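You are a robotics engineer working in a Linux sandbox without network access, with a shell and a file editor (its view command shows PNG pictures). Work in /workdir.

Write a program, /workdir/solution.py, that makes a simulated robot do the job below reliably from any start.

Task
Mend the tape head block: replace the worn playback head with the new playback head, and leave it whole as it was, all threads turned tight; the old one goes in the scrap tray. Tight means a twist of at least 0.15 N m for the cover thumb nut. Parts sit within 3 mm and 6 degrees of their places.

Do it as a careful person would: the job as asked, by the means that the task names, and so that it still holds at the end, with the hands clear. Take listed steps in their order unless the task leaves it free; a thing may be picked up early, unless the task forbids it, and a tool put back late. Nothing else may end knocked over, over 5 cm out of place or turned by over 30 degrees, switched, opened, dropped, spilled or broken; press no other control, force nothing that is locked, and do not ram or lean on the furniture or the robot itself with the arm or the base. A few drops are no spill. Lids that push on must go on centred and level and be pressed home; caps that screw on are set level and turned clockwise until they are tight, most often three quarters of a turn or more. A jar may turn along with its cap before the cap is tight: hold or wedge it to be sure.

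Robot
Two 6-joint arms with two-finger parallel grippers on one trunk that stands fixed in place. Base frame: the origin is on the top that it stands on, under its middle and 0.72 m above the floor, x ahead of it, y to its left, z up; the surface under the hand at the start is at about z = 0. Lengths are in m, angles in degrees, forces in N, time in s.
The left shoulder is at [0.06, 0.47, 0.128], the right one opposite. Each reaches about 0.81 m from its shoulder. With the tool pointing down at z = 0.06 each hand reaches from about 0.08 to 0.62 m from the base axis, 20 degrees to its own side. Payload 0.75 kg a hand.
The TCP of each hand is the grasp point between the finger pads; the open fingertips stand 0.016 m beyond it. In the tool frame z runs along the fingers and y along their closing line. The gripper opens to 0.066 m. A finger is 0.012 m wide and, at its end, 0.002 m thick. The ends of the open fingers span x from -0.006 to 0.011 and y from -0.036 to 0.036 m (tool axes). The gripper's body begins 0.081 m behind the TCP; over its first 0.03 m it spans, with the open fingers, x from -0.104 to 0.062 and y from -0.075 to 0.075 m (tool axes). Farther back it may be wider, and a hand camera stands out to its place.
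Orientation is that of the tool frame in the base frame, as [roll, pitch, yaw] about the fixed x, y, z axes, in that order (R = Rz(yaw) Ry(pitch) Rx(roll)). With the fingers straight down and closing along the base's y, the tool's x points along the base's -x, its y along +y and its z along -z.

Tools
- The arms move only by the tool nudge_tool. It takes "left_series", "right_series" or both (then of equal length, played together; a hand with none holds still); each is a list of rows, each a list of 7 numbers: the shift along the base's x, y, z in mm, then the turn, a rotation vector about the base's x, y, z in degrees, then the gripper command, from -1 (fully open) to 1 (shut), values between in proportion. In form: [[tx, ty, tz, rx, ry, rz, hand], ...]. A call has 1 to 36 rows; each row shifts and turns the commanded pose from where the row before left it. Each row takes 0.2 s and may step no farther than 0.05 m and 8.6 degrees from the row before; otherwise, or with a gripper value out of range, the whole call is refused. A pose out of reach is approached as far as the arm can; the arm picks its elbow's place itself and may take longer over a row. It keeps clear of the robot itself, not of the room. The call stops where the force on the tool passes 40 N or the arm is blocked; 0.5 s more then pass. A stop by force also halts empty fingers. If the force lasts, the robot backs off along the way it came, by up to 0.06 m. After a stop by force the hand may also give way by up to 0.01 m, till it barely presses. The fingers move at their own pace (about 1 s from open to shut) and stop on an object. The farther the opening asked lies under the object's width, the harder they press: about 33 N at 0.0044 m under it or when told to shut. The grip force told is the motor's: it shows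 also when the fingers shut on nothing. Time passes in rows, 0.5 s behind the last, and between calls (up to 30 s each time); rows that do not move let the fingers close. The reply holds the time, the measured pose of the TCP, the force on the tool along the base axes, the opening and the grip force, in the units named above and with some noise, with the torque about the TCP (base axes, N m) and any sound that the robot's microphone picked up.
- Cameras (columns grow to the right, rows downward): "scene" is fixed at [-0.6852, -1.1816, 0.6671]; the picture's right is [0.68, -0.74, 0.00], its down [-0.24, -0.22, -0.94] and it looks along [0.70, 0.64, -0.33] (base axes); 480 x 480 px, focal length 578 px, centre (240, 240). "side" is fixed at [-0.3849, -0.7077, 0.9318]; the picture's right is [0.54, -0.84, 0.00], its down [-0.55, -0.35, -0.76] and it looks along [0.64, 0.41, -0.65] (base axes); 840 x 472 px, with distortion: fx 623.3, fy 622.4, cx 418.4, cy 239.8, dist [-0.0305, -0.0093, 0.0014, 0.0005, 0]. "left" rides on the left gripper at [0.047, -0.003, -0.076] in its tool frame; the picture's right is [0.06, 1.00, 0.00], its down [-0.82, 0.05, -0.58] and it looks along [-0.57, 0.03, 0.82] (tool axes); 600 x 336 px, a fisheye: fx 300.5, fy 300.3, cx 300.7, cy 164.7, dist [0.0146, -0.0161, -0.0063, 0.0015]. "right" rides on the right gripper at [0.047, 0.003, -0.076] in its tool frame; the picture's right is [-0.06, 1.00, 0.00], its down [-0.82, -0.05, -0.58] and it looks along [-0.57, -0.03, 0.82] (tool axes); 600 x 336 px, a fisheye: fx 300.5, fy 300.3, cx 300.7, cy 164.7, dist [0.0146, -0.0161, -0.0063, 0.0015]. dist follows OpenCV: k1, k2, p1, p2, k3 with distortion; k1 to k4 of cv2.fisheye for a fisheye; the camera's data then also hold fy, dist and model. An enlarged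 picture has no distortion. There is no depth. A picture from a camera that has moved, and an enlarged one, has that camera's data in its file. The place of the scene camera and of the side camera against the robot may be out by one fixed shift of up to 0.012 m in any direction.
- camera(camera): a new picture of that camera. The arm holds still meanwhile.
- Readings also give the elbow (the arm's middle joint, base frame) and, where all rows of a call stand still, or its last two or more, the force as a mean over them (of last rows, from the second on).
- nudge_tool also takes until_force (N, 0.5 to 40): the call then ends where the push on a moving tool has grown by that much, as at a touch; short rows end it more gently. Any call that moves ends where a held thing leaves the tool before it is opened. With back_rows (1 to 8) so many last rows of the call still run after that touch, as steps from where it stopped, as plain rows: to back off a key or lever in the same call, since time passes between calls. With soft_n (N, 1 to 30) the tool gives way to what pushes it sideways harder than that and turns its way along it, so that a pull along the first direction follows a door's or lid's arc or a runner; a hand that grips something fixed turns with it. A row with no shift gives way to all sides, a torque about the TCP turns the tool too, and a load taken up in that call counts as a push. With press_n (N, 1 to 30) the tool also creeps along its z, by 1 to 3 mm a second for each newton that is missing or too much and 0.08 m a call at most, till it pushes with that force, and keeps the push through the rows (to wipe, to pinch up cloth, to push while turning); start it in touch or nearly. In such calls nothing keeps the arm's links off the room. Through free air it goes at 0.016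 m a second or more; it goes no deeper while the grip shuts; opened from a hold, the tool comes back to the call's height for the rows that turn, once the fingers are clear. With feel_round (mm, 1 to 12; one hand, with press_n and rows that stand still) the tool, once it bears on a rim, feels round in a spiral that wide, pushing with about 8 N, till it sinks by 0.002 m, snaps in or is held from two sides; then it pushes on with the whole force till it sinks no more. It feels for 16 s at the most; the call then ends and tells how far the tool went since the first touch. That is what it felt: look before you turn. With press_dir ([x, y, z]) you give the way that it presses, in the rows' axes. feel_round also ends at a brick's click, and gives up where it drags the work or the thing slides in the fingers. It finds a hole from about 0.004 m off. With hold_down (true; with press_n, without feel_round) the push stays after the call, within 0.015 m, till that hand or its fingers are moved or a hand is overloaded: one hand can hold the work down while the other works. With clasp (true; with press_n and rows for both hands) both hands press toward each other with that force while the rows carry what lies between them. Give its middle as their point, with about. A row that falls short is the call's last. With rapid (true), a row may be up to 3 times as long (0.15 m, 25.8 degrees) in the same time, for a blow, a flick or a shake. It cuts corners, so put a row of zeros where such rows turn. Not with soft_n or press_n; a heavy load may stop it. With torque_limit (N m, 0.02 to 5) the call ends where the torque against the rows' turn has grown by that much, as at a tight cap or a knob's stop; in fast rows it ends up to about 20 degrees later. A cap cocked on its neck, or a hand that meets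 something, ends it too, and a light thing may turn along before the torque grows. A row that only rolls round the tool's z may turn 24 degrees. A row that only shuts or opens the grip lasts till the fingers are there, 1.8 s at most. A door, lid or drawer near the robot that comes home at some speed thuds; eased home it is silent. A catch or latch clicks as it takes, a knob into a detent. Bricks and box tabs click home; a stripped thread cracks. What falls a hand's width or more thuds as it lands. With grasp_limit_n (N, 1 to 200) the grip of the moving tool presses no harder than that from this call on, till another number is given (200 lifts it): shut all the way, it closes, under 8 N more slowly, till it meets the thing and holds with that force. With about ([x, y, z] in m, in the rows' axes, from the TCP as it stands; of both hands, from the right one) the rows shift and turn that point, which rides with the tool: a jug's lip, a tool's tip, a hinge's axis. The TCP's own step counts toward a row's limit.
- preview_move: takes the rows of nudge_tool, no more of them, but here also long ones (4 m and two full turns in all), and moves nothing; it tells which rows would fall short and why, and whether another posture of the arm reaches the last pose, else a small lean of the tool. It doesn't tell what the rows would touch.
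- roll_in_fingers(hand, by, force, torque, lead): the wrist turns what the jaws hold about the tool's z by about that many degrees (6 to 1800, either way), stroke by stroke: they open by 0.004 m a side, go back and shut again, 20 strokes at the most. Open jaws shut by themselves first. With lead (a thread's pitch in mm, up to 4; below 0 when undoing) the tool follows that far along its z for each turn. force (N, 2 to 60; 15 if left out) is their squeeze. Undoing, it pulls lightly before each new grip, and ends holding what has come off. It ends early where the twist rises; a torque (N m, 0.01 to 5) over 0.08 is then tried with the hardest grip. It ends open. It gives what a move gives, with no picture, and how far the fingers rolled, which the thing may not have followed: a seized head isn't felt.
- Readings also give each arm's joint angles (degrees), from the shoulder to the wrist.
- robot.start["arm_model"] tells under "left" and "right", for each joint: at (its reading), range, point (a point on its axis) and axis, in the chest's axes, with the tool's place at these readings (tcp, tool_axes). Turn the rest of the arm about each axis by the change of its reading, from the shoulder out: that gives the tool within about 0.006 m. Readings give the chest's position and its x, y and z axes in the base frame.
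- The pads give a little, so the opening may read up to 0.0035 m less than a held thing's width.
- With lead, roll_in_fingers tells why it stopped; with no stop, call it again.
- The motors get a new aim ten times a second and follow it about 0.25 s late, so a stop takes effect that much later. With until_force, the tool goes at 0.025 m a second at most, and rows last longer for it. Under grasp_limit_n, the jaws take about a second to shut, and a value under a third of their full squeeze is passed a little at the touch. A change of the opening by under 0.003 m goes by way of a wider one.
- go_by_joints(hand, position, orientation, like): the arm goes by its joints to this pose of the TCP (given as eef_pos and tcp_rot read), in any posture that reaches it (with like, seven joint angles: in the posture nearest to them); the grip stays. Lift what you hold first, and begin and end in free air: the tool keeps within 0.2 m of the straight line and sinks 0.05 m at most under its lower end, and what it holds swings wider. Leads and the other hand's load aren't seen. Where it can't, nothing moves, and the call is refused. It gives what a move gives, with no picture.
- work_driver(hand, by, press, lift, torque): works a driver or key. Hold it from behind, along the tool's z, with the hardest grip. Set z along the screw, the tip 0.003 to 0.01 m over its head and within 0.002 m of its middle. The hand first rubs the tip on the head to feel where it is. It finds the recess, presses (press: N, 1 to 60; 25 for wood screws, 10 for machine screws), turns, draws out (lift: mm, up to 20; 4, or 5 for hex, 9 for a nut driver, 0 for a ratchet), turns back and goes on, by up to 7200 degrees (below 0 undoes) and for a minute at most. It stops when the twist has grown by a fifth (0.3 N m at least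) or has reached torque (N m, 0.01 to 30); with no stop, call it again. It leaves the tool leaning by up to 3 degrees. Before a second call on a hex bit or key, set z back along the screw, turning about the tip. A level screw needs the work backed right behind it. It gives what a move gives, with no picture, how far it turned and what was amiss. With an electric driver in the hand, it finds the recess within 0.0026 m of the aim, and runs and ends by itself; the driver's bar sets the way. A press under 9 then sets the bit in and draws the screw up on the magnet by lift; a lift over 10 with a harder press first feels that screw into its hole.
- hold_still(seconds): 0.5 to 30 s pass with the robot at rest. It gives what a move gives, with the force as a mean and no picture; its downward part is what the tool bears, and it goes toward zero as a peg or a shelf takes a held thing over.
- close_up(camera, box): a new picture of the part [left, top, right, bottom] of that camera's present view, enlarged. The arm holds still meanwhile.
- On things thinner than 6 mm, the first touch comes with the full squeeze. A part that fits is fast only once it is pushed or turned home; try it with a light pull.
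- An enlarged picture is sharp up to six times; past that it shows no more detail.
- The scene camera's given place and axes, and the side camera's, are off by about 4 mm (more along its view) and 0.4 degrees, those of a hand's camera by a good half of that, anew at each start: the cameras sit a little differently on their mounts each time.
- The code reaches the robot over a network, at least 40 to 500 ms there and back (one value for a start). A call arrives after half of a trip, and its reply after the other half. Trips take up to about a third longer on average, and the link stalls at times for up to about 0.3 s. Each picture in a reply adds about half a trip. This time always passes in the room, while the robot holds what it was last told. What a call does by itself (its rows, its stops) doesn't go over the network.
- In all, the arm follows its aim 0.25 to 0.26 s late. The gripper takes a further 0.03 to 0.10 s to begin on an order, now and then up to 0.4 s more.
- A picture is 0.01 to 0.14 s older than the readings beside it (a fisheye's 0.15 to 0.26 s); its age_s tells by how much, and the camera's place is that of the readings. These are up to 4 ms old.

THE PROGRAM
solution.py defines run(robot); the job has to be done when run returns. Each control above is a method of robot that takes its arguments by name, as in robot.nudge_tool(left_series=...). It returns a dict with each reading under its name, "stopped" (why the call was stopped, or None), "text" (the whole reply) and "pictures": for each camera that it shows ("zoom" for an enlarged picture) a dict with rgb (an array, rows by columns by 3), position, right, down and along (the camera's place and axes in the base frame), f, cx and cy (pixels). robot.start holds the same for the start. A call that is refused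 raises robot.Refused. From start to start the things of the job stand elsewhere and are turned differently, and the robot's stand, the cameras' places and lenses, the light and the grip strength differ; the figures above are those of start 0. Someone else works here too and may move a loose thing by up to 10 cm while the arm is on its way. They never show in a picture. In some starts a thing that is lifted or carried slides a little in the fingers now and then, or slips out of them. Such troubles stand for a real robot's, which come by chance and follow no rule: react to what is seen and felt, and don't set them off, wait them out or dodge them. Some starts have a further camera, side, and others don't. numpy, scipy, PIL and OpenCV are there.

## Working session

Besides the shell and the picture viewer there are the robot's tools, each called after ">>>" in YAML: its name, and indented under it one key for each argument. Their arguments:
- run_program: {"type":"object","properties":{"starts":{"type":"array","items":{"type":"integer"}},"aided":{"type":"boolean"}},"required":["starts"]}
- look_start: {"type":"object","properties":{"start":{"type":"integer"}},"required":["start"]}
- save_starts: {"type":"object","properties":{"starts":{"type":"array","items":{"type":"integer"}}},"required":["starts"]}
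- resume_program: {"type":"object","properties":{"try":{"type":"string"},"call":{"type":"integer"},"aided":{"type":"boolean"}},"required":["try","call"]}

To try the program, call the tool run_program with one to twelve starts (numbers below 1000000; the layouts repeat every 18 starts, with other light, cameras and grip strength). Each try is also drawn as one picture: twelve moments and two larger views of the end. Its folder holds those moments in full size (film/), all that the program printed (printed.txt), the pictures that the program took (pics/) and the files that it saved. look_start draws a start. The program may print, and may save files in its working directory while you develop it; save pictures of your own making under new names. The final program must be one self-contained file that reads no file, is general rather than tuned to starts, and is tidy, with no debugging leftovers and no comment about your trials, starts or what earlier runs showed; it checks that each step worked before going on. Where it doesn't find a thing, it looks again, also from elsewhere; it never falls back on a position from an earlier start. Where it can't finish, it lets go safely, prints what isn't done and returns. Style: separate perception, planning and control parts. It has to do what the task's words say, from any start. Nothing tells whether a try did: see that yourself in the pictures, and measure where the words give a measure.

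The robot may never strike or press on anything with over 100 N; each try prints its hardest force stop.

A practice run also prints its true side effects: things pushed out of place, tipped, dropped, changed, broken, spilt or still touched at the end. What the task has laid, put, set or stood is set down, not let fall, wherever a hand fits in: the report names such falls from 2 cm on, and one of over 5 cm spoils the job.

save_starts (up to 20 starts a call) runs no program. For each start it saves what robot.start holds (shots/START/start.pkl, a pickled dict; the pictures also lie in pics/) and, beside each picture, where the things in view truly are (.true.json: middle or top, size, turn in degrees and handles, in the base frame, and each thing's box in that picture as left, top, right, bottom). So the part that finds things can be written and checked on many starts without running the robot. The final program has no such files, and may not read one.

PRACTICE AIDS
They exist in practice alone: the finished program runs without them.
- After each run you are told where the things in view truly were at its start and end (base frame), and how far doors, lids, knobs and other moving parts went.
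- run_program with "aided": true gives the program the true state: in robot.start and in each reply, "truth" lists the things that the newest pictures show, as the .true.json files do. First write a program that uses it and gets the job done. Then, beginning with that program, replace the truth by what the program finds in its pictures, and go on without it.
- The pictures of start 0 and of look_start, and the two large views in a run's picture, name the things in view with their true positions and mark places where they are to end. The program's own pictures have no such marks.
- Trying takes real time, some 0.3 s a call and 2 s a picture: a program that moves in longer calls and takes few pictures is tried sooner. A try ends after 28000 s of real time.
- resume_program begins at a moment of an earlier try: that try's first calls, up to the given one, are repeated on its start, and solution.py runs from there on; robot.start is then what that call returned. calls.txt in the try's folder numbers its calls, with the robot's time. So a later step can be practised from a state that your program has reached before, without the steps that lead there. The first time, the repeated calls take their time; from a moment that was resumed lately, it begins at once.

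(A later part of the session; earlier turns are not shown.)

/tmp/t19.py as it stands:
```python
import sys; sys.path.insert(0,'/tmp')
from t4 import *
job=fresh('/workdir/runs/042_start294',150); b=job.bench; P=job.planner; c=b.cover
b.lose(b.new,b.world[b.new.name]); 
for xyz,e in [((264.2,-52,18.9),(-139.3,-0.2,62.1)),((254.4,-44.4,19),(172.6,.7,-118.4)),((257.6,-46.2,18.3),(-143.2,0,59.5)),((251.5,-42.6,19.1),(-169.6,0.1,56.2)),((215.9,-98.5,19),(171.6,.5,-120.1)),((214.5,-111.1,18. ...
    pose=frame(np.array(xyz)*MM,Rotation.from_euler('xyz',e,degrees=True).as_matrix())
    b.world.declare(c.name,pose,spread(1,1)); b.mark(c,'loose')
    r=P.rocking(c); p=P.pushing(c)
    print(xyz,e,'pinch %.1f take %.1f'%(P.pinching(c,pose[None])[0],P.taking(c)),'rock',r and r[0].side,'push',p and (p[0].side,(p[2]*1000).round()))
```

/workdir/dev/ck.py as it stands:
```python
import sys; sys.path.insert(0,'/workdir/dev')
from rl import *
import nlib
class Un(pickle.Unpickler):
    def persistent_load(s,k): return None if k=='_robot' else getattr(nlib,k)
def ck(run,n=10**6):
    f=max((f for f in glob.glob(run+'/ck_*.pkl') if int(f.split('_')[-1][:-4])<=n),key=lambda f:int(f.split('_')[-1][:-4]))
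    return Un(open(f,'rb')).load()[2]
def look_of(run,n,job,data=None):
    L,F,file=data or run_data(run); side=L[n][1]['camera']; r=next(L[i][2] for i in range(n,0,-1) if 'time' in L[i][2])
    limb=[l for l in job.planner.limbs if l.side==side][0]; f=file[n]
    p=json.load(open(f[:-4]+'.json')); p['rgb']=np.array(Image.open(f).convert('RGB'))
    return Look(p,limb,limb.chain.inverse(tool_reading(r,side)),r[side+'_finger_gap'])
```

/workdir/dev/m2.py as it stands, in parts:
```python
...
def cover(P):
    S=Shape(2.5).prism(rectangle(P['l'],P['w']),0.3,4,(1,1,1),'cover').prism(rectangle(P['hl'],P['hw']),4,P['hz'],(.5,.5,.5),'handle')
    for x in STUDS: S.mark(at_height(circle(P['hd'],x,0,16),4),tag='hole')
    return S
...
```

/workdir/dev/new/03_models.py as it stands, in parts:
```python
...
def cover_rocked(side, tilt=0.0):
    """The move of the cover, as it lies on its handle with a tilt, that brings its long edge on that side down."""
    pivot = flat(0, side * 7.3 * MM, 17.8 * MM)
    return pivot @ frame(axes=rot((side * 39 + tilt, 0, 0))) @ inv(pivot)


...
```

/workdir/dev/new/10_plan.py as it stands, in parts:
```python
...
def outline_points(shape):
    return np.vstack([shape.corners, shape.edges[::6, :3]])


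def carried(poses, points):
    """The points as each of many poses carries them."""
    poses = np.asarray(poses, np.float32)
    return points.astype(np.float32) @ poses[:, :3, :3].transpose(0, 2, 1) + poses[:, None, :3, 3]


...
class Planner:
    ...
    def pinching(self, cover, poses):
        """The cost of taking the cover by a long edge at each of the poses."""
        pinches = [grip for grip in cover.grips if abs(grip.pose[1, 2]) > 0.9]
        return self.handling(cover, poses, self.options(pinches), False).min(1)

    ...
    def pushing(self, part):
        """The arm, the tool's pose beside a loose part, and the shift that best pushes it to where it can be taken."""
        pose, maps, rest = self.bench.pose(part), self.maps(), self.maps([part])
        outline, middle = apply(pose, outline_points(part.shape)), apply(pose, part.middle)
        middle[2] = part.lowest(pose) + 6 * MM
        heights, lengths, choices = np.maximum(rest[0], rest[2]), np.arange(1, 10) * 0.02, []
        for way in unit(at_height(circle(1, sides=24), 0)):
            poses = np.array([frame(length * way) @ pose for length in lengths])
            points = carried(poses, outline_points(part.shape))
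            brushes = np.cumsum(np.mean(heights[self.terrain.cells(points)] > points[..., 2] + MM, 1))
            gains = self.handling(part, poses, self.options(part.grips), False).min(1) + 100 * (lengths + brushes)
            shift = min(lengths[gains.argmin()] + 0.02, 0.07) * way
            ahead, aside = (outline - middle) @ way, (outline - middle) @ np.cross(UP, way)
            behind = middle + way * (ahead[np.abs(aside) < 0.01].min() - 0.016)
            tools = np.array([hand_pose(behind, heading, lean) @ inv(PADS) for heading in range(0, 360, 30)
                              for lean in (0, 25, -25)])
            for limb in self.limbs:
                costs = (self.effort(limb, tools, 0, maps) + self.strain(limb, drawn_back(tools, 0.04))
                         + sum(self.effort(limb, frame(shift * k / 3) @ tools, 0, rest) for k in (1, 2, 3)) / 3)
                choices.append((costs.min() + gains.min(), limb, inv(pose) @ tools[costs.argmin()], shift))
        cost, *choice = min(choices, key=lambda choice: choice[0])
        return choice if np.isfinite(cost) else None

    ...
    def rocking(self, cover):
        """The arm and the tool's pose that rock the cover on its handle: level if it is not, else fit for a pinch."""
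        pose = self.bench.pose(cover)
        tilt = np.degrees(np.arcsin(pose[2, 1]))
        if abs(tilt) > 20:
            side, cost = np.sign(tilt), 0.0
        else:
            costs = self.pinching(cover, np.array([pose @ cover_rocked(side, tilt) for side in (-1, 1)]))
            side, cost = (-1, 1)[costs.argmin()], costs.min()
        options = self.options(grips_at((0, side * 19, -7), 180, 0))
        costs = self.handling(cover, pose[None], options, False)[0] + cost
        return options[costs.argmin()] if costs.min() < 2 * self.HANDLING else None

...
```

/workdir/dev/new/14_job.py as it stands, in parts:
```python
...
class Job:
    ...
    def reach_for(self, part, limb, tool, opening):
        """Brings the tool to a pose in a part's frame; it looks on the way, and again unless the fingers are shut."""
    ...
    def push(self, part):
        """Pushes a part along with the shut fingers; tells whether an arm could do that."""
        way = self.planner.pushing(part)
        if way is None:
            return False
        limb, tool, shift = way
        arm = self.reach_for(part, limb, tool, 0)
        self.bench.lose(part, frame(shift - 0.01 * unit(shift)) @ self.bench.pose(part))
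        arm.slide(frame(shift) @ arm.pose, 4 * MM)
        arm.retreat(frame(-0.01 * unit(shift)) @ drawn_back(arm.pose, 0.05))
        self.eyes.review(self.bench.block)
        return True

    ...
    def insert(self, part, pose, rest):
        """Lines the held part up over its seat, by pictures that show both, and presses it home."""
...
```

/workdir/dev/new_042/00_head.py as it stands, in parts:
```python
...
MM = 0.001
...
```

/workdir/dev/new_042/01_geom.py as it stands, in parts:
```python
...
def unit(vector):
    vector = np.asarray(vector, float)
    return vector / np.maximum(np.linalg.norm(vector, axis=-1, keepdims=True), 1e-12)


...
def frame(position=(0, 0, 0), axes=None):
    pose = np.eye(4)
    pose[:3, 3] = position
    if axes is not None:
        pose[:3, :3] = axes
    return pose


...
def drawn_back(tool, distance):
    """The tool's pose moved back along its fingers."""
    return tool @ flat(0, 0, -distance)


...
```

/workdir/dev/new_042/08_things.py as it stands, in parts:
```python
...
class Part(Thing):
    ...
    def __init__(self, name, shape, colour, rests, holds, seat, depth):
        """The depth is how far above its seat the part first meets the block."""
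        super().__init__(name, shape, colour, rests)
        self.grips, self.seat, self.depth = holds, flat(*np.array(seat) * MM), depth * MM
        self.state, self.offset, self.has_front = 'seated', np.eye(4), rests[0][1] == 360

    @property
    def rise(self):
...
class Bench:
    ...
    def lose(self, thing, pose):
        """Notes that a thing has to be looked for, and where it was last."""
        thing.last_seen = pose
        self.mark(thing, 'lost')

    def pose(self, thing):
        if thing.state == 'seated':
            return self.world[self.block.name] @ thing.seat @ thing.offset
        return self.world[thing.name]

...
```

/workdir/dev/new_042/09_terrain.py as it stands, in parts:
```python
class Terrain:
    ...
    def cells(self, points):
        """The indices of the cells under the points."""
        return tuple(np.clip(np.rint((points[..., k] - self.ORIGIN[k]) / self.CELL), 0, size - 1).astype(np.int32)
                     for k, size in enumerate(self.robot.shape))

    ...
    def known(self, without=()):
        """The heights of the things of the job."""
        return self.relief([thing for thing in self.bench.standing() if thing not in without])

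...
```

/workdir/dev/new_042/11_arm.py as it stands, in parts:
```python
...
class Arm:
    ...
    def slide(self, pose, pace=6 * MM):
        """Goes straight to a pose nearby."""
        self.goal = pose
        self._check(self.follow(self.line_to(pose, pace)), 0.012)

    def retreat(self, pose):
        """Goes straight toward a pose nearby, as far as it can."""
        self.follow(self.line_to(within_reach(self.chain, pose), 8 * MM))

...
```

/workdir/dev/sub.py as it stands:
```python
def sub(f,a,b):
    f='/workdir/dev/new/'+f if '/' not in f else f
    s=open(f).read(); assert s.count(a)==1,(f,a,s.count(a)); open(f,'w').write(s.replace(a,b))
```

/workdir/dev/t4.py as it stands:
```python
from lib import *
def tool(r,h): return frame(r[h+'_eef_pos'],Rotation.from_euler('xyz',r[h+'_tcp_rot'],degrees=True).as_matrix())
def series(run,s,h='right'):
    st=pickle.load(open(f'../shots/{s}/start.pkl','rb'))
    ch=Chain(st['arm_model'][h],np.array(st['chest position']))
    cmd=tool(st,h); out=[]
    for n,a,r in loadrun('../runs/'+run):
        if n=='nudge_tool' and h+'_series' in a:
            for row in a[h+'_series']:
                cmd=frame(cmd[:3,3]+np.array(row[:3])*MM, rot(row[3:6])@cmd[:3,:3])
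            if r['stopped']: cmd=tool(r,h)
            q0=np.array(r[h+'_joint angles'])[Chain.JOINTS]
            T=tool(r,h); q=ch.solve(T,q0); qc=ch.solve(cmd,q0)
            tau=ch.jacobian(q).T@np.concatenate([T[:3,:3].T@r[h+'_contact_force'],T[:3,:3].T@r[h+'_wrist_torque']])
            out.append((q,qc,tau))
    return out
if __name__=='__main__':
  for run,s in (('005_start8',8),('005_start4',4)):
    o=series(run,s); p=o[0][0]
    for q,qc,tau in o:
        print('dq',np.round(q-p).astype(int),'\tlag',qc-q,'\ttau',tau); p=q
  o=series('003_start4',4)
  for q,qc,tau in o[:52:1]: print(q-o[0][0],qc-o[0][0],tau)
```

```bash
cd /workdir; cat dev/new/09_terrain.py dev/new/11_arm.py
```

```text
class Terrain:
    """Maps of the table top: where it is bare, and how high things may stand on it."""
    CELL = 4 * MM
    TALL = 0.27  # the height allowed for a bright thing that is not known
    ORIGIN = np.array([-0.24, -0.8])
    POINTS = plane_grid(ORIGIN[0] + CELL * np.arange(270), ORIGIN[1] + CELL * np.arange(401), 0.0)

    def __init__(self, bench, shoulders):
        self.bench = bench
        self.robot = np.where(self.distance_to((0, 0)) < 0.04, 1.0, 0.0)
        for shoulder in shoulders:
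            self.robot[self.distance_to(shoulder) < 0.06] = 0.2
        self.bare, self.explained = np.zeros((2, *self.robot.shape), bool)
        self.ceiling, self.to_wall = np.zeros(self.robot.shape), np.ones(self.robot.shape)

    def distance_to(self, point):
        return np.linalg.norm(self.POINTS[..., :2] - point[:2], axis=2)

    def distances(self, mask):
        """How far each cell lies from the nearest one in the mask."""
        return ndimage.distance_transform_edt(~mask) * self.CELL

    def closed(self, mask, radius):
        """The mask with the gaps filled that a disc of this radius does not fit into."""
        return self.distances(self.distances(mask) > radius) > radius

    def cells(self, points):
        """The indices of the cells under the points."""
        return tuple(np.clip(np.rint((points[..., k] - self.ORIGIN[k]) / self.CELL), 0, size - 1).astype(np.int32)
                     for k, size in enumerate(self.robot.shape))

    def chart(self, looks):
        """Sorts the cells by their colours into bare table, flat things, dark surroundings and what may be tall."""
        table, low, bright, seen = np.zeros((4, *self.robot.shape), bool)
        for look in looks:
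            layers = [look.colour('table'), look.colour('red') + look.colour('wood'),
                      look.light / np.float32(1.4 * look.limb.table_colour[2])]
            values, shown = look.at(np.dstack(layers), self.POINTS)
            seen |= shown
            for mask, value in zip((table, low, bright), np.moveaxis(values, 2, 0)):
                mask |= ndimage.binary_opening(shown & (value > 0.5), np.ones((3, 3)))
        patches, _ = ndimage.label(ndimage.binary_opening(table, np.ones((5, 5))))
        self.bare = patches == 1 + np.bincount(patches.ravel(), minlength=2)[1:].argmax()
        low = ndimage.binary_fill_holes(self.distances(low) < 0.01)
        tall = self.closed(bright & ~self.bare & ~low | ~seen & (self.POINTS[..., 0] > 0.3), 0.05)
        self.ceiling = np.select([self.bare, low, tall], [0.0, 0.02, self.TALL], 0.08)
        self._find_walls()

    def _find_walls(self):
        """Takes each broad patch that may be tall for a wall."""
        tall = ndimage.binary_fill_holes(self.ceiling >= self.TALL) & ~self.explained
        walls = tall & (self.distances(self.distances(~tall) > 0.035) < 0.055)
        self.to_wall = self.distances(walls) - self.distances(~walls)

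    def clearance(self, points):
        """How far the points lie from the walls; below zero inside them."""
        return np.maximum(self.to_wall[self.cells(points)], points[..., 2] - self.TALL)

    def relief(self, things):
        """The heights of some things whose places are known."""
        heights = np.zeros(self.robot.shape)
        for thing in things:
            for *_, corners in thing.shape.solids:
                corners = apply(self.bench.pose(thing), corners)
                outline = cv2.convexHull(np.column_stack(self.cells(corners)[::-1]))
                heights = np.maximum(heights, cv2.fillConvexPoly(0 * heights, outline, corners[:, 2].max()))
        return heights

    def explain(self, thing):
        """Puts down to a thing that has been found whatever the pictures showed around it."""
        self.explained |= self.distances(self.relief([thing]) > 0) < 0.015 + thing.size[2] / 2
        self._find_walls()

    def occupy(self, point):
        """Notes that something lies here."""
        self.bare &= self.distance_to(point) > 0.03

    def known(self, without=()):
        """The heights of the things of the job."""
        return self.relief([thing for thing in self.bench.standing() if thing not in without])

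    def feared(self):
        """The heights of all else, taking it to rise steeply from its rim."""
        depth = self.distances(self.bare | self.explained)
        return np.minimum(self.ceiling, 0.02 + 4 * depth) * (depth > 0)

    def skyline(self):
        """The heights that a moving hand has to stay above."""
        heights = np.maximum.reduce([self.known(), self.feared(), self.TALL * (self.to_wall < 0.015)])
        return np.maximum(ndimage.maximum_filter(heights, 7), 0.02)

    def room(self, without=()):
        """How far each cell lies from anything that is not bare table."""
        return self.distances(~self.bare | (self.robot + self.known(without) > 0))

    def leads(self, thing, looks):
        """The places, likeliest first, where the pictures show a patch of the thing's size, at best of its colour."""
        points = self.POINTS + UP * thing.size[2] * 0.7
        allowed = (self.distances(self.closed(self.bare, 0.09)) < 0.015) & (self.known([thing]) < 0.02)
        allowed = allowed * (self.distances(self.robot > 0) > 0.055)
        if thing is not self.bench.block:
            allowed = allowed * ramp(self.to_wall, 0.01, 0.05)
        size = np.sqrt(thing.size[0] * thing.size[1]) / self.CELL
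        scores = np.zeros(self.robot.shape)
        for look in looks:
            likeness = 0.2 * look.colour(None) * (1 - look.colour('wood')) + 0.8 * look.colour(thing.colour)
            likeness, shown = look.at(cv2.GaussianBlur(likeness, (0, 0), 1.5), points)
            inner, outer = (ndimage.gaussian_filter(likeness * shown, size * share) for share in (0.25, 0.8))
            scores = np.maximum(scores, (inner - 2 * outer) * allowed)
        peaks = (scores == ndimage.maximum_filter(scores, int(size) + 15)) & (scores > 0.02)
        return points[peaks][np.argsort(-scores[peaks])]
# ======================================================================================================================
# Control: the arms
# ======================================================================================================================

FINGERTIPS = flat(0, 0, 12 * MM)


def tolerances(across, along):
    """How far a step may miss, in the tool's frame, given the misses allowed across and along the fingers."""
    return np.concatenate([[across, across, along], np.radians([0.7, 0.7, 0.4]) * max(1, across / (0.5 * MM))])


class Link:
    """The robot's controls, with its newest readings and the sounds that it has heard."""

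    def __init__(self, robot):
        self.robot, self.readings, self.sounds = robot, robot.start, ''

    def call(self, control, **arguments):
        try:
            reply = getattr(self.robot, control)(**arguments)
        except self.robot.Refused as refusal:
            raise Trouble(f'{control} was refused: {refusal}')
        if 'left_eef_pos' in reply:
            self.readings = reply
        self.sounds += str(reply.get('heard', ''))
        return reply


class Arm:
    """Moves one arm to true poses, making up for the sag and the friction of its joints."""
    FRICTION = np.array([0.18, 0.45, 0.48, 0.1, 0.22, 0.15])  # degrees by which a turning joint trails its command
    BINDING = np.array([0.0, 1.5, 0.0, 0.0, 0.0, 0.0])  # degrees more for each metre of the hand's lever
    DROOP = np.array([0.0, -2.7, -1.4, 0.0, 0.0, 0.0])  # degrees of sag for each metre of that lever
    STIFFNESS = np.array([45.0, 230.0, 330.0, 10.0, 70.0, 10.0])  # N m for each radian
    SMALLEST_STEP = np.array([0.07, 0.13, 0.13, 0.05, 0.05, 0.12])
    OPEN = 66 * MM
    OUT_OF_REACH = 'a pose was out of reach'

    def __init__(self, link, limb):
        self.link, self.limb, self.chain, self.side = link, limb, limb.chain, limb.side
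        self.aim = self.goal = tool_reading(link.readings, self.side)
        self.opening = self.OPEN
        self.trims = np.zeros((2, 6))  # what each joint has been found to need more, going back and forth

    @property
    def angles(self):
        return self.chain.inverse(tool_reading(self.link.readings, self.side))

    @property
    def pose(self):
        return self.limb.tool(self.angles)

    @property
    def gap(self):
        return self.link.readings[self.side + '_finger_gap']

    @property
    def twisting(self):
        """The torque with which the last joint rolls the tool."""
        return -tool_reading(self.link.readings, self.side)[:3, 2] @ self.link.readings[self.side + '_wrist_torque']

    def height_over(self, pose):
        return self.pose[2, 3] - pose[2, 3]

    def look(self, wide=False):
        if wide:
            picture = self.link.call('camera', camera=self.side)['pictures'][self.side]
        else:
            picture = self.link.call('close_up', camera=self.side, box=[100, 0, 500, 336])['pictures']['zoom']
        return Look(picture, self.limb, self.angles, self.gap)

    def command_for(self, angles, way=0):
        """The command that holds the joints at these angles, or drives them there the given way (-1, 0, 1)."""
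        levers = self.limb.levers(angles)
        lead = self.FRICTION + self.BINDING * np.abs(levers) + (self.trims[1] - self.trims[0]) / 2
        return np.clip(angles + self.DROOP * levers + self.trims.mean(0) + way * lead, *self.chain.limits.T)

    def nudge(self, rows, **options):
        """Plays (shift, turn, opening) rows; gives the reason if they were cut short."""
        rows = [np.hstack([shift / MM, turn, np.clip(1 - 2 * opening / self.OPEN, -1, 1)]).tolist()
                for shift, turn, opening in rows]
        reply = self.link.call('nudge_tool', **{self.side + '_series': rows}, **options)
        reason = reply['stopped'] or 'out of reach' in reply['text'] and self.OUT_OF_REACH
        if reason:
            self.reset_aim()
        return reason

    def reset_aim(self):
        """Commands the pose at which the arm stands, since the command is not known at the start or after a stop."""
        aim, self.aim = self.chain.forward(self.command_for(self.angles)), tool_reading(self.link.readings, self.side)
        with suppress(Trouble):
            self.link.call('go_by_joints', hand=self.side, position=aim[:3, 3].tolist(),
                           orientation=Rotation.from_matrix(aim[:3, :3]).as_euler('xyz', degrees=True).tolist(),
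                           like=self.link.readings[self.side + '_joint angles'])
            self.aim = aim

    def send(self, commands, openings=None, **options):
        """Plays joint commands, each in as few rows as it takes; gives the reason if they were cut short."""
        rows, aim = [], self.aim
        for command, opening in zip(commands, openings or [self.opening] * len(commands)):
            move = untwist(inv(aim) @ self.chain.forward(command))
            only_rolls = np.linalg.norm(move[:3]) < 0.02 * MM and np.linalg.norm(move[3:5]) < 1e-4
            move[:5] *= not only_rolls
            shift, turn = aim[:3, :3] @ move[:3], np.degrees(aim[:3, :3] @ move[3:])
            count = 1 + int(max(np.linalg.norm(shift) / 0.049, np.linalg.norm(turn) / (23.9 if only_rolls else 8.5)))
            rows += [(shift / count, turn / count, opening)] * count
            aim = frame(aim[:3, 3] + shift, rot(turn) @ aim[:3, :3])
        for first in range(0, len(rows), 36):
            reason = self.nudge(rows[first:first + 36], **options)
            if reason:
                return reason
        self.aim = aim
        return None

    def follow(self, track):
        """Goes through true joint angles, one set a row; gives the reason if it was cut short."""
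        commands, previous, way = [], self.angles, np.zeros(6)
        for angles in map(self.limb.readings_for, track):
            way = np.where(np.abs(angles - previous) > 0.02, np.sign(angles - previous), way)
            commands.append(self.command_for(angles, way))
            previous = angles
        return self.send(commands + [commands[-1], self.command_for(previous)])

    def line_to(self, pose, pace):
        """True joint angles along the straight way to a pose, as far as the joints allow."""
        start = self.pose
        distance, angle = apart(start, pose)
        shares = np.linspace(0, 1, int(max(distance / pace, angle / 6)) + 2)
        track = self.chain.inverse(np.array([start @ twist(untwist(inv(start) @ pose) * share) for share in shares]))
        allowed = (self.chain.leeway(track[1:]).min(1) > 0) & (np.abs(np.diff(track, axis=0)).max(1) < 30)
        return track[1:][:np.cumprod(allowed).sum()] if allowed[0] else track[:1]

    def swing(self, track):
        """Goes along a planned track in free air."""
        self.goal, self.trims = self.chain.forward(track[-1]), self.trims / 2
        self._check(self.follow(track), 0.02)

    def slide(self, pose, pace=6 * MM):
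        """Goes straight to a pose nearby."""
        self.goal = pose
        self._check(self.follow(self.line_to(pose, pace)), 0.012)

    def retreat(self, pose):
        """Goes straight toward a pose nearby, as far as it can."""
        self.follow(self.line_to(within_reach(self.chain, pose), 8 * MM))

    def _check(self, reason, tolerance):
        distance, angle = apart(self.pose, self.goal)
        if reason not in (None, self.OUT_OF_REACH) or distance > tolerance or angle > 8:
            raise Trouble(reason or f'the {self.side} arm fell short by {distance:.3f} m and {angle:.0f} degrees')

    def _edge(self, pose, tip, scale, push=0.0):
        """One small step of a tip on the tool, in which the wrist makes up for what the big joints would miss.

        Gives the joint angles aimed at, the way that each joint was driven, and the reason if it was cut short.
        """
        angles = self.angles
        miss = untwist(inv(self.pose @ tip) @ pose @ tip) / scale
        slopes = np.radians(adjoint(inv(tip)) @ self.chain.jacobian(angles)) / scale[:, None]
        active = np.ones(6, bool)
        for joints in (slice(0, 3), slice(0, 6), slice(0, 0)):
            step = np.linalg.lstsq(slopes * active, miss, rcond=None)[0]
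            active[joints] &= np.abs(step[joints]) > self.SMALLEST_STEP[joints]
        way, goal = np.sign(step) * active, angles + step
        driven = self.command_for(goal, way) + np.degrees(push * self.limb.levers(angles) / self.STIFFNESS)
        return goal, way, self.send([driven] * 3 + [self.command_for(goal)] * 2)

    def settle(self, pose, across, along, tip=FINGERTIPS, tries=8):
        """Edges the joints on till the tool rests at a pose, learning how far each of them trails its command."""
        stretch = 1 / np.sin(np.radians(min(self.angles[2], 90))) ** 2
        self.goal, scale = pose, tolerances(across, along * stretch)
        for _ in range(tries):
            miss = untwist(inv(self.pose @ tip) @ pose @ tip) / scale
            if max(np.linalg.norm(miss[:2]), np.abs(miss[2:]).max()) < 1:
                return
            goal, way, reason = self._edge(pose, tip, scale)
            self._check(reason, 0.012)
            short = 0.45 * np.clip(goal - self.angles, -0.5, 0.5)
            self.trims = np.clip(self.trims + short * [way < 0, way > 0], -0.6, 0.6)

    def descend(self, pose, tip, push=0.0):
        """Steps straight down to a pose, or till something bears the tool, pressing that much harder than lightly."""
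        give = np.sum(self.limb.levers(self.angles) ** 2 / self.STIFFNESS)
        step, stalls, way = np.clip(6 * give, 2.5 * MM, 6 * MM), 0, 0
        while stalls < 2 and self.height_over(pose) > -2 * MM:
            height = self.height_over(pose)
            _, way, reason = self._edge(raised(pose, height - step), tip, tolerances(0.4 * MM, 1.5 * MM), push)
            if reason or push and height - self.height_over(pose) < step:
                break
            stalls = stalls + 1 + (height < 2 * MM) if height - self.height_over(pose) < step / 3 else 0
        self.send([self.command_for(self.angles, way / 2)])

    def feel_round(self):
        """Lets the tool feel round for a way down from the rim that it bears on."""
        rows = [(np.zeros(3), np.zeros(3), self.opening)] * 3
        if not self.nudge(rows, press_n=8, press_dir=[0, 0, -1], feel_round=3):
            self.reset_aim()

    def set_fingers(self, opening, **options):
        """Opens or shuts the fingers and waits for them."""
        self.opening = opening
        self.nudge([(np.zeros(3), np.zeros(3), opening)], **options)

    def roll(self, turn):
        """Turns the last joint alone, the others staying as they were commanded."""
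        reason = self.send([self.chain.inverse(self.aim) + [0, 0, 0, 0, 0, turn]])
        if reason:
            raise Trouble(reason)

    def strokes(self, turn, count, squeeze):
        """Turns what lies between the fingers by strokes of the last joint, coming back open each time."""
        rolls = np.linspace(0, turn, int(abs(turn) / 23.5) + 2)
        commands = list(self.chain.inverse(self.aim) + np.outer(rolls, np.eye(6)[5]))
        openings = ([0.0] * len(rolls) + [self.opening] * len(rolls)) * count + [self.opening] * 3
        commands = (commands + commands[::-1]) * count + commands[:1] * 3
        self.goal = self.pose
        self._check(self.send(commands, openings, grasp_limit_n=squeeze), 0.012)
```

```bash
cd /workdir; cat > /tmp/e4.py <<'EOF'
import sys; sys.path.insert(0,'/workdir/dev')
from sub import sub
P='/workdir/dev/new/10_plan.py'
sub(P,'''            costs = self.pinching(cover, np.array([pose @ cover_rocked(side, tilt) for side in (-1, 1)]))
''','''            rocked = np.array([pose @ cover_rocked(side, tilt) for side in (-1, 1)])
            points = carried(rocked, outline_points(cover.shape))
            blocked = np.any(self.terrain.known([cover])[self.terrain.cells(points)] > points[..., 2] + 4 * MM, 1)
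            costs = np.where(blocked, np.inf, self.pinching(cover, rocked))
''')
sub(P,'''            shift = min(lengths[gains.argmin()] + 0.02, 0.07) * way
''','''            gains += 5 * (1 - way @ part.pushed)
            shift = min(lengths[gains.argmin()] + 0.02, 0.07) * way
''')
sub('/workdir/dev/new/08_things.py','''        self.state, self.offset, self.has_front = 'seated', np.eye(4), rests[0][1] == 360
''','''        self.state, self.offset, self.has_front = 'seated', np.eye(4), rests[0][1] == 360
        self.pushed = np.zeros(3)  # the way in which it was last pushed
''')
sub('/workdir/dev/new/14_job.py','''        arm = self.reach_for(part, limb, tool, 0)
        self.bench.lose(part, frame(shift - 0.01 * unit(shift)) @ self.bench.pose(part))
        arm.slide(frame(shift) @ arm.pose, 4 * MM)
        arm.retreat(frame(-0.01 * unit(shift)) @ drawn_back(arm.pose, 0.05))
''','''        arm, part.pushed = self.reach_for(part, limb, tool, 0), unit(shift)
        self.bench.lose(part, frame(shift - 0.01 * part.pushed) @ self.bench.pose(part))
        arm.slide(frame(shift) @ arm.pose, 4 * MM)
        arm.retreat(frame(-0.01 * part.pushed) @ drawn_back(arm.pose, 0.05))
''')
EOF
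python3 /tmp/e4.py; cat /tmp/t4.py; cat dev/build.sh; cat dev/harness.py
```

```text
# replays _examine on recorded pictures
import sys; sys.path.insert(0,'/workdir/dev')
from ck import *
import nlib
def fresh(run,n):
    Shape.openings=[]
    job=ck(run,n); b=job.bench
    for a,c in zip(b.parts,Bench().parts): a.shape,a.rests,a.grips,a.blob,a.has_front=c.shape,c.rests,c.grips,c.blob,c.has_front
    return job
def replay(run,ns,name,spot,ckn=None,last=None):
    run='/workdir/runs/'+run; D=run_data(run); job=fresh(run,ckn or ns[0]); b=job.bench
    thing={p.name:p for p in b.parts}[name]; b.lose(thing,last)
    looks=iter([look_of(run,n,job,D) for n in ns]); job.eyes.look_at=lambda *a,**k: next(looks)
    out=[]; s0=nlib.search; c0=nlib.crossing; zs=[]
    def s(*a,**k): f=s0(*a,**k); out.append(f'{f.support:.2f}/{f.length:.0f}'); return f
    def c(*a): p=c0(*a); zs.append(round(p[2]*1000,1)); return p
    nlib.search=s; nlib.crossing=c
    try: r=job.eyes._examine(thing,np.array(spot)/1000)
    except StopIteration: r='more'
    nlib.search=s0; nlib.crossing=c0
    p=b.world[thing.name] if r is True else np.eye(4)
    print(run[-12:],name,ns,r,(p[:3,3]*1000).round(1),p[2,:3],' '.join(out[:13]),np.array(zs)); return job
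if __name__=='__main__':
    replay('037_start238',[564,566,568],'second nut',[226.9,-295.7,0])
    replay('037_start238',[661,663,665],'second nut',[226.9,-295.7,0])
    replay('037_start245',[102,104,106],'first nut',[310.3,136.6,0])
    replay('037_start249',[601,603,605],'first nut',[290.8,101.9,0])
#!/bin/bash
# build.sh [dev]: concatenates dev/new into solution.py; with dev, appends the logging harness
cd /workdir; python - "$@" <<'P'
import glob,sys,os
parts=[open(f).read().strip('\n') for f in sorted(glob.glob('dev/new/*.py'))]
text='\n\n\n'.join(parts)+'\n'
if len(sys.argv)>1: text+='\n\n'+open('dev/harness.py').read().replace('DROPS={}','DROPS='+os.environ.get('DROPS','{}')).replace("PATCH=''",'PATCH='+repr(os.environ.get('PATCH',''))).replace('RESUME=None','RESUME='+(repr(sys.argv[2]) if len(sys.argv)>2 else 'None')).replace('STEPS=None','STEPS='+(sys.argv[3] if len(sys.argv)>3 else 'None'))
open('solution.py','w').write(text); print(len(text.splitlines()),'lines')
P
import pickle, time, sys, types, traceback, builtins
RESUME=None
STEPS=None
DROPS={}
PATCH=''
np.set_printoptions(precision=1, suppress=True, linewidth=200)
_G=globals(); _LOG=[]; _EV=open('events.txt','a',buffering=1); _J=[None]; _N0=[0]; _TRUTH={}; _FITS=[]
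class _Pk(pickle.Pickler):
    def persistent_id(s,o):
        if isinstance(o,type) and _G.get(o.__name__) is o and o.__module__==_G['__name__']: return o.__name__
        if isinstance(o,_Rec): return '_robot'
class _Un(pickle.Unpickler):
    def persistent_load(s,k): return _G[k]
def _ev(*a):
    t=_J[0].link.readings['time'] if _J[0] else 0
    builtins.print(f'#{_N0[0]+len(_LOG)} t{t:.0f}',*a,file=_EV)
def print(*a):
    _ev('**',*a); builtins.print(f'#{_N0[0]+len(_LOG)}',*[str(x)[:200] for x in a])
class _Rec:
    def __init__(s,r): s.r=r; s.start=r.start; s.Refused=r.Refused
    def __getattr__(s,name):
        def f(**k):
            r=getattr(s.r,name)(**k)
            _LOG.append((name,k,{a:(b if a!='pictures' else {c:{e:f for e,f in d.items() if e!='rgb'} for c,d in b.items()}) for a,b in r.items()}))
            heard=[x for x in r['text'].splitlines() if x.startswith('heard')]
            heard+=[x for x in r['text'].splitlines() if 'out of reach' in x]
            if heard or r.get('stopped'): _ev('  !',heard,r.get('stopped'))
            return r
        return f
def _p(T): return f"{T[:3,3]*1000} yaw{np.degrees(np.arctan2(T[1,0],T[0,0])):.0f} up{T[2,2]:.2f}"
def _wrap(cls,name,after=None,before=None):
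    f=getattr(cls,name)
    def g(s,*a,**k):
        if before: before(s,*a,**k)
        t=time.process_time(); r=f(s,*a,**k)
        if after: after(s,r,time.process_time()-t,*a,**k)
        return r
    setattr(cls,name,g)
_search=search; _last=[]
def search(view,shape,guess,prior,screens=()):
    f=_search(view,shape,guess,prior,screens); _last.append((f,untwist(inv(guess)@f.pose)))
    _FITS.append((_N0[0]+len(_LOG),getattr(view,'n',0),len(shape.edges),guess,f.pose,f.support,Trace(view,shape,guess,screens).pixels.astype(np.float32),Trace(view,shape,f.pose,screens).pixels.astype(np.float32),prior)); return f
def _fits():
    o=' '.join(f"{f.support:.2f}/{f.length:.0f}"+(f"{e[:3]*1000}{np.degrees(e[3:])}" if len(_last)<3 else '') for f,e in _last); _last.clear(); return o
def _num(s,r,t,*a,**k): r.n=_N0[0]+len(_LOG)
_wrap(Arm,'look',_num)
_wrap(Eyes,'_follow',lambda s,r,t,look,name,*a,**k:_ev('  see',name,look.limb.side[0],r,_fits(),_p(s.world[name])),lambda s,*a,**k:_last and _ev('  fits',_fits()))
_wrap(Eyes,'_examine',lambda s,r,t,th,spot:_ev(' examine',th.name,spot*1000,r,_fits(),r and _p(s.world[th.name]),f'cpu{t:.0f}'))
_wrap(Eyes,'seating',lambda s,r,t,p,*a:_ev(' seating',p.name,_fits(),r is not None and untwist(r)*[1000,1000,1000,57.3,57.3,57.3]))
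_wrap(Eyes,'calibrate',lambda s,r,t,l:_ev(' calibrated',l.side,np.degrees(s.world[l.joints]),s.world[l.mount][:3,3]*1000))
_wrap(Look,'colour_share',lambda s,r,t,*a:_ev('  colour',round(float(r),2)))
_wrap(Planner,'next_move',lambda s,r,t,p,*a:_ev(' plan',p.name,r.limb.side,'final' if r.final else 'halt',_p(r.pose),'grip z',r.grip.pose[:3,2],'q',r.limb.chain.inverse(r.pose@r.grip.pose).round(),f'cpu{t:.1f}'))
def _set(s,r,t,pose,*a,**k):
    e=untwist(inv(s.pose)@pose); _ev('  settle',len(_LOG)-s._n,e[:3]*1000,np.degrees(e[3:]))
_wrap(Arm,'settle',_set,lambda s,*a,**k:setattr(s,'_n',len(_LOG)))
def _de(s,r,t,pose,tip,push=0):
    P=[inv(pose@tip)@s.limb.tool(s.chain.inverse(tool_reading(x[2],s.side)))@tip for x in _LOG[s._n-2:] if 'time' in x[2]][-(len(_LOG)-s._n+1):-1]
    _ev('  descend',push,' '.join('%.1f,%.1f,%.1f'%tuple(p[:3,3]*[1000,1000,-1000]) for p in P),'F',[round(x[2][s.side+'_contact_force'][2]) for x in _LOG[s._n:]])
_wrap(Arm,'descend',_de,lambda s,*a,**k:setattr(s,'_n',len(_LOG)))
_wrap(Eyes,'shows_bare',lambda s,r,t,*a:r or _ev('  not bare'))
_wrap(Arm,'feel_round',lambda s,r,t:_ev('  feel',[x for x in _LOG[-2][2]['text'].splitlines() if 'touch' in x]))
_wrap(Arm,'swing',lambda s,r,t,tr:_ev('  swing',s.side[0],len(tr),'top %.0f'%max(s.chain.forward(q)[2,3]*1000 for q in tr),'miss',(s.pose-s.chain.forward(tr[-1]))[:3,3]*1000))
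_wrap(Hands,'close_on',lambda s,r,t,p,g:_ev(' closed',p.name,s.arm.gap,s.arm.link.readings[s.arm.side+'_grasp_force']))
def _tq(s,r,t,arm): _ev(' tighten',np.round([-tool_reading(x[2],arm.side)[:3,2]@x[2][arm.side+'_wrist_torque']*100 for x in _LOG[s._n:] if 'left_eef_pos' in x[2]]).astype(int).tolist(),'->%.2f'%r)
_wrap(Job,'tighten',_tq,lambda s,*a:setattr(s,'_n',len(_LOG)))
_wrap(Eyes,'_examine_aslant',lambda s,r,t,th,spot:_ev(' aslant',th.name,spot*1000,r,_fits(),r and _p(s.world[th.name]),r and Rotation.from_matrix(s.world[th.name][:3,:3]).as_euler('xyz',degrees=True),f'cpu{t:.0f}'))
_wrap(Planner,'pushing',lambda s,r,t,p:_ev(' pushing',p.name,r and (r[0].side,r[2]*1000),f'cpu{t:.0f}'))
_wrap(Eyes,'review',lambda s,r,t,p:_ev(' review',p.name,p.state))
_fc=fit_colour
def fit_colour(*a):
    s,p=_fc(*a); _ev('  bycolour %.2f'%s,p[:3,3]*1000,Rotation.from_matrix(p[:3,:3]).as_euler('xyz',degrees=True)); return s,p
_swing=Arm.swing; _rng=[]; _dropped={}
def _dropping(s,track):
    h=_J[0].hands
    if not _rng: _rng.append(np.random.default_rng(int(time.time()*1e6)%2**32))
    if h.part and s is h.arm:
        key=h.part.name.split()[-1]; p,most=DROPS.get(key,(0,0))
        if _dropped.get((key,_STEP[0]),0)<most and _rng[0].random()<p:
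            _dropped[key,_STEP[0]]=_dropped.get((key,_STEP[0]),0)+1
            k=int(_rng[0].integers(0,len(track))); send=s.send; s.goal=s.chain.forward(track[-1])
            s.send=lambda c,**o: send(c,[0.0 if i<k else h.width+0.008 for i in range(len(c))])
            s.follow(track[:k+2]); del s.send
            s.set_fingers(0); raise Trouble(f'TEST DROP {h.part.name} row {k} of {len(track)} at {_p(h.held_pose)}')
    return _swing(s,track)
Arm.swing=_dropping; _STEP=['']
def _dump():
    pickle.dump(_LOG,open('log.pkl','wb')); pickle.dump(_FITS,open('fits.pkl','wb'))
def _ck(s,name,*a):
    n=_N0[0]+len(_LOG); _ev('STEP',name,f'cpu{time.process_time():.0f}'); keep=s.eyes.outlook; _STEP[0]=name
    if name not in ('clear the view','find the head block','free the hands','clear the hands'):
        if not name.startswith('find'): s.eyes.outlook=[]
        _Pk(open(f'ck_{n}.pkl','wb')).dump((n,name,s)); s.eyes.outlook=keep
    _dump()
_wrap(Job,'attempt',None,_ck)
def run(robot):
    _G['_robot']=_Rec(robot)
    try:
        if RESUME:
            _N0[0],name,job=_Un(open(RESUME,'rb')).load(); steps=job.steps(); steps=steps[[s[0] for s in steps].index(name):]
            for a,c in zip(job.bench.parts,Bench().parts): a.shape,a.rests,a.grips,a.blob,a.has_front=c.shape,c.rests,c.grips,c.blob,c.has_front
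            job.bench.block.blob=job.bench.tray.blob=None
            job.link.readings=robot.start; b=job.bench; exec(PATCH)
        else:
            exec(PATCH,_G); job=Job(_robot); steps=job.steps()
        _J[0]=job
        job.run(steps[:STEPS])
    except Exception:
        _ev(traceback.format_exc()); builtins.print(traceback.format_exc()[-900:])
    finally: _dump()
```

```bash
cd /workdir; sed -i 's/Shape.openings=\[\]/Shape.openings=[]; Part.pushed=np.zeros(3)/' /tmp/t4.py; cat dev/nlib.py | head -20; python3 /tmp/t19.py; awk 'length>120 {print FILENAME": "FNR}' dev/new/*.py; dev/build.sh dev; rm -rf dev/new_043; cp -r dev/new dev/new_043
```

```text
import json, glob, pickle, os, sys, time
from PIL import Image
_here=os.path.dirname(os.path.abspath(__file__))
for _n in sorted(glob.glob(_here+'/new/*.py')):
    exec(compile(open(_n).read(), _n,'exec'))
np.set_printoptions(precision=2, suppress=True, linewidth=200)
STARTS=[0,1,3,7,8,9,10,11,13,15,16,17]
def load(s): return pickle.load(open(f'/workdir/runs/015_start{s}/shots.pkl','rb'))
def truths(D):
    T={}
    for sh in [D['start']]+D['shots']:
        for t in sh['truth'] or []: T.setdefault(t['name'],t)
    return T
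def yaw_of(p): return float(np.degrees(np.arctan2(p[1,0],p[0,0])))
def rgb_of(v): return np.clip(v.tone**2-8,0,255).astype(np.uint8)
def draw(view, items, scale=1.5, img=None):
    im=cv2.resize(rgb_of(view) if img is None else img,None,fx=scale,fy=scale,interpolation=cv2.INTER_CUBIC)
    for it in items:
        shape,pose,col=it[:3]
        t=Trace(view,shape,pose,it[3] if len(it)>3 else ())
(264.2, -52, 18.9) (-139.3, -0.2, 62.1) pinch inf take inf rock right push ('left', array([-35., -61.,   0.]))
(254.4, -44.4, 19) (172.6, 0.7, -118.4) pinch inf take inf rock None push ('right', array([35., 61.,  0.]))
(257.6, -46.2, 18.3) (-143.2, 0, 59.5) pinch inf take inf rock right push ('left', array([-35., -61.,   0.]))
(251.5, -42.6, 19.1) (-169.6, 0.1, 56.2) pinch inf take inf rock None push ('left', array([-35., -61.,   0.]))
(215.9, -98.5, 19) (171.6, 0.5, -120.1) pinch inf take inf rock None push ('right', array([-49., -49.,   0.]))
(214.5, -111.1, 18.7) (173.2, -0.4, -124.2) pinch inf take inf rock None push ('right', array([-35., -61.,   0.]))
(178.4, -158.1, 19.2) (171.2, 0.6, -118.4) pinch inf take 6.7 rock None push ('right', array([-28., -28.,   0.]))
2586 lines
```

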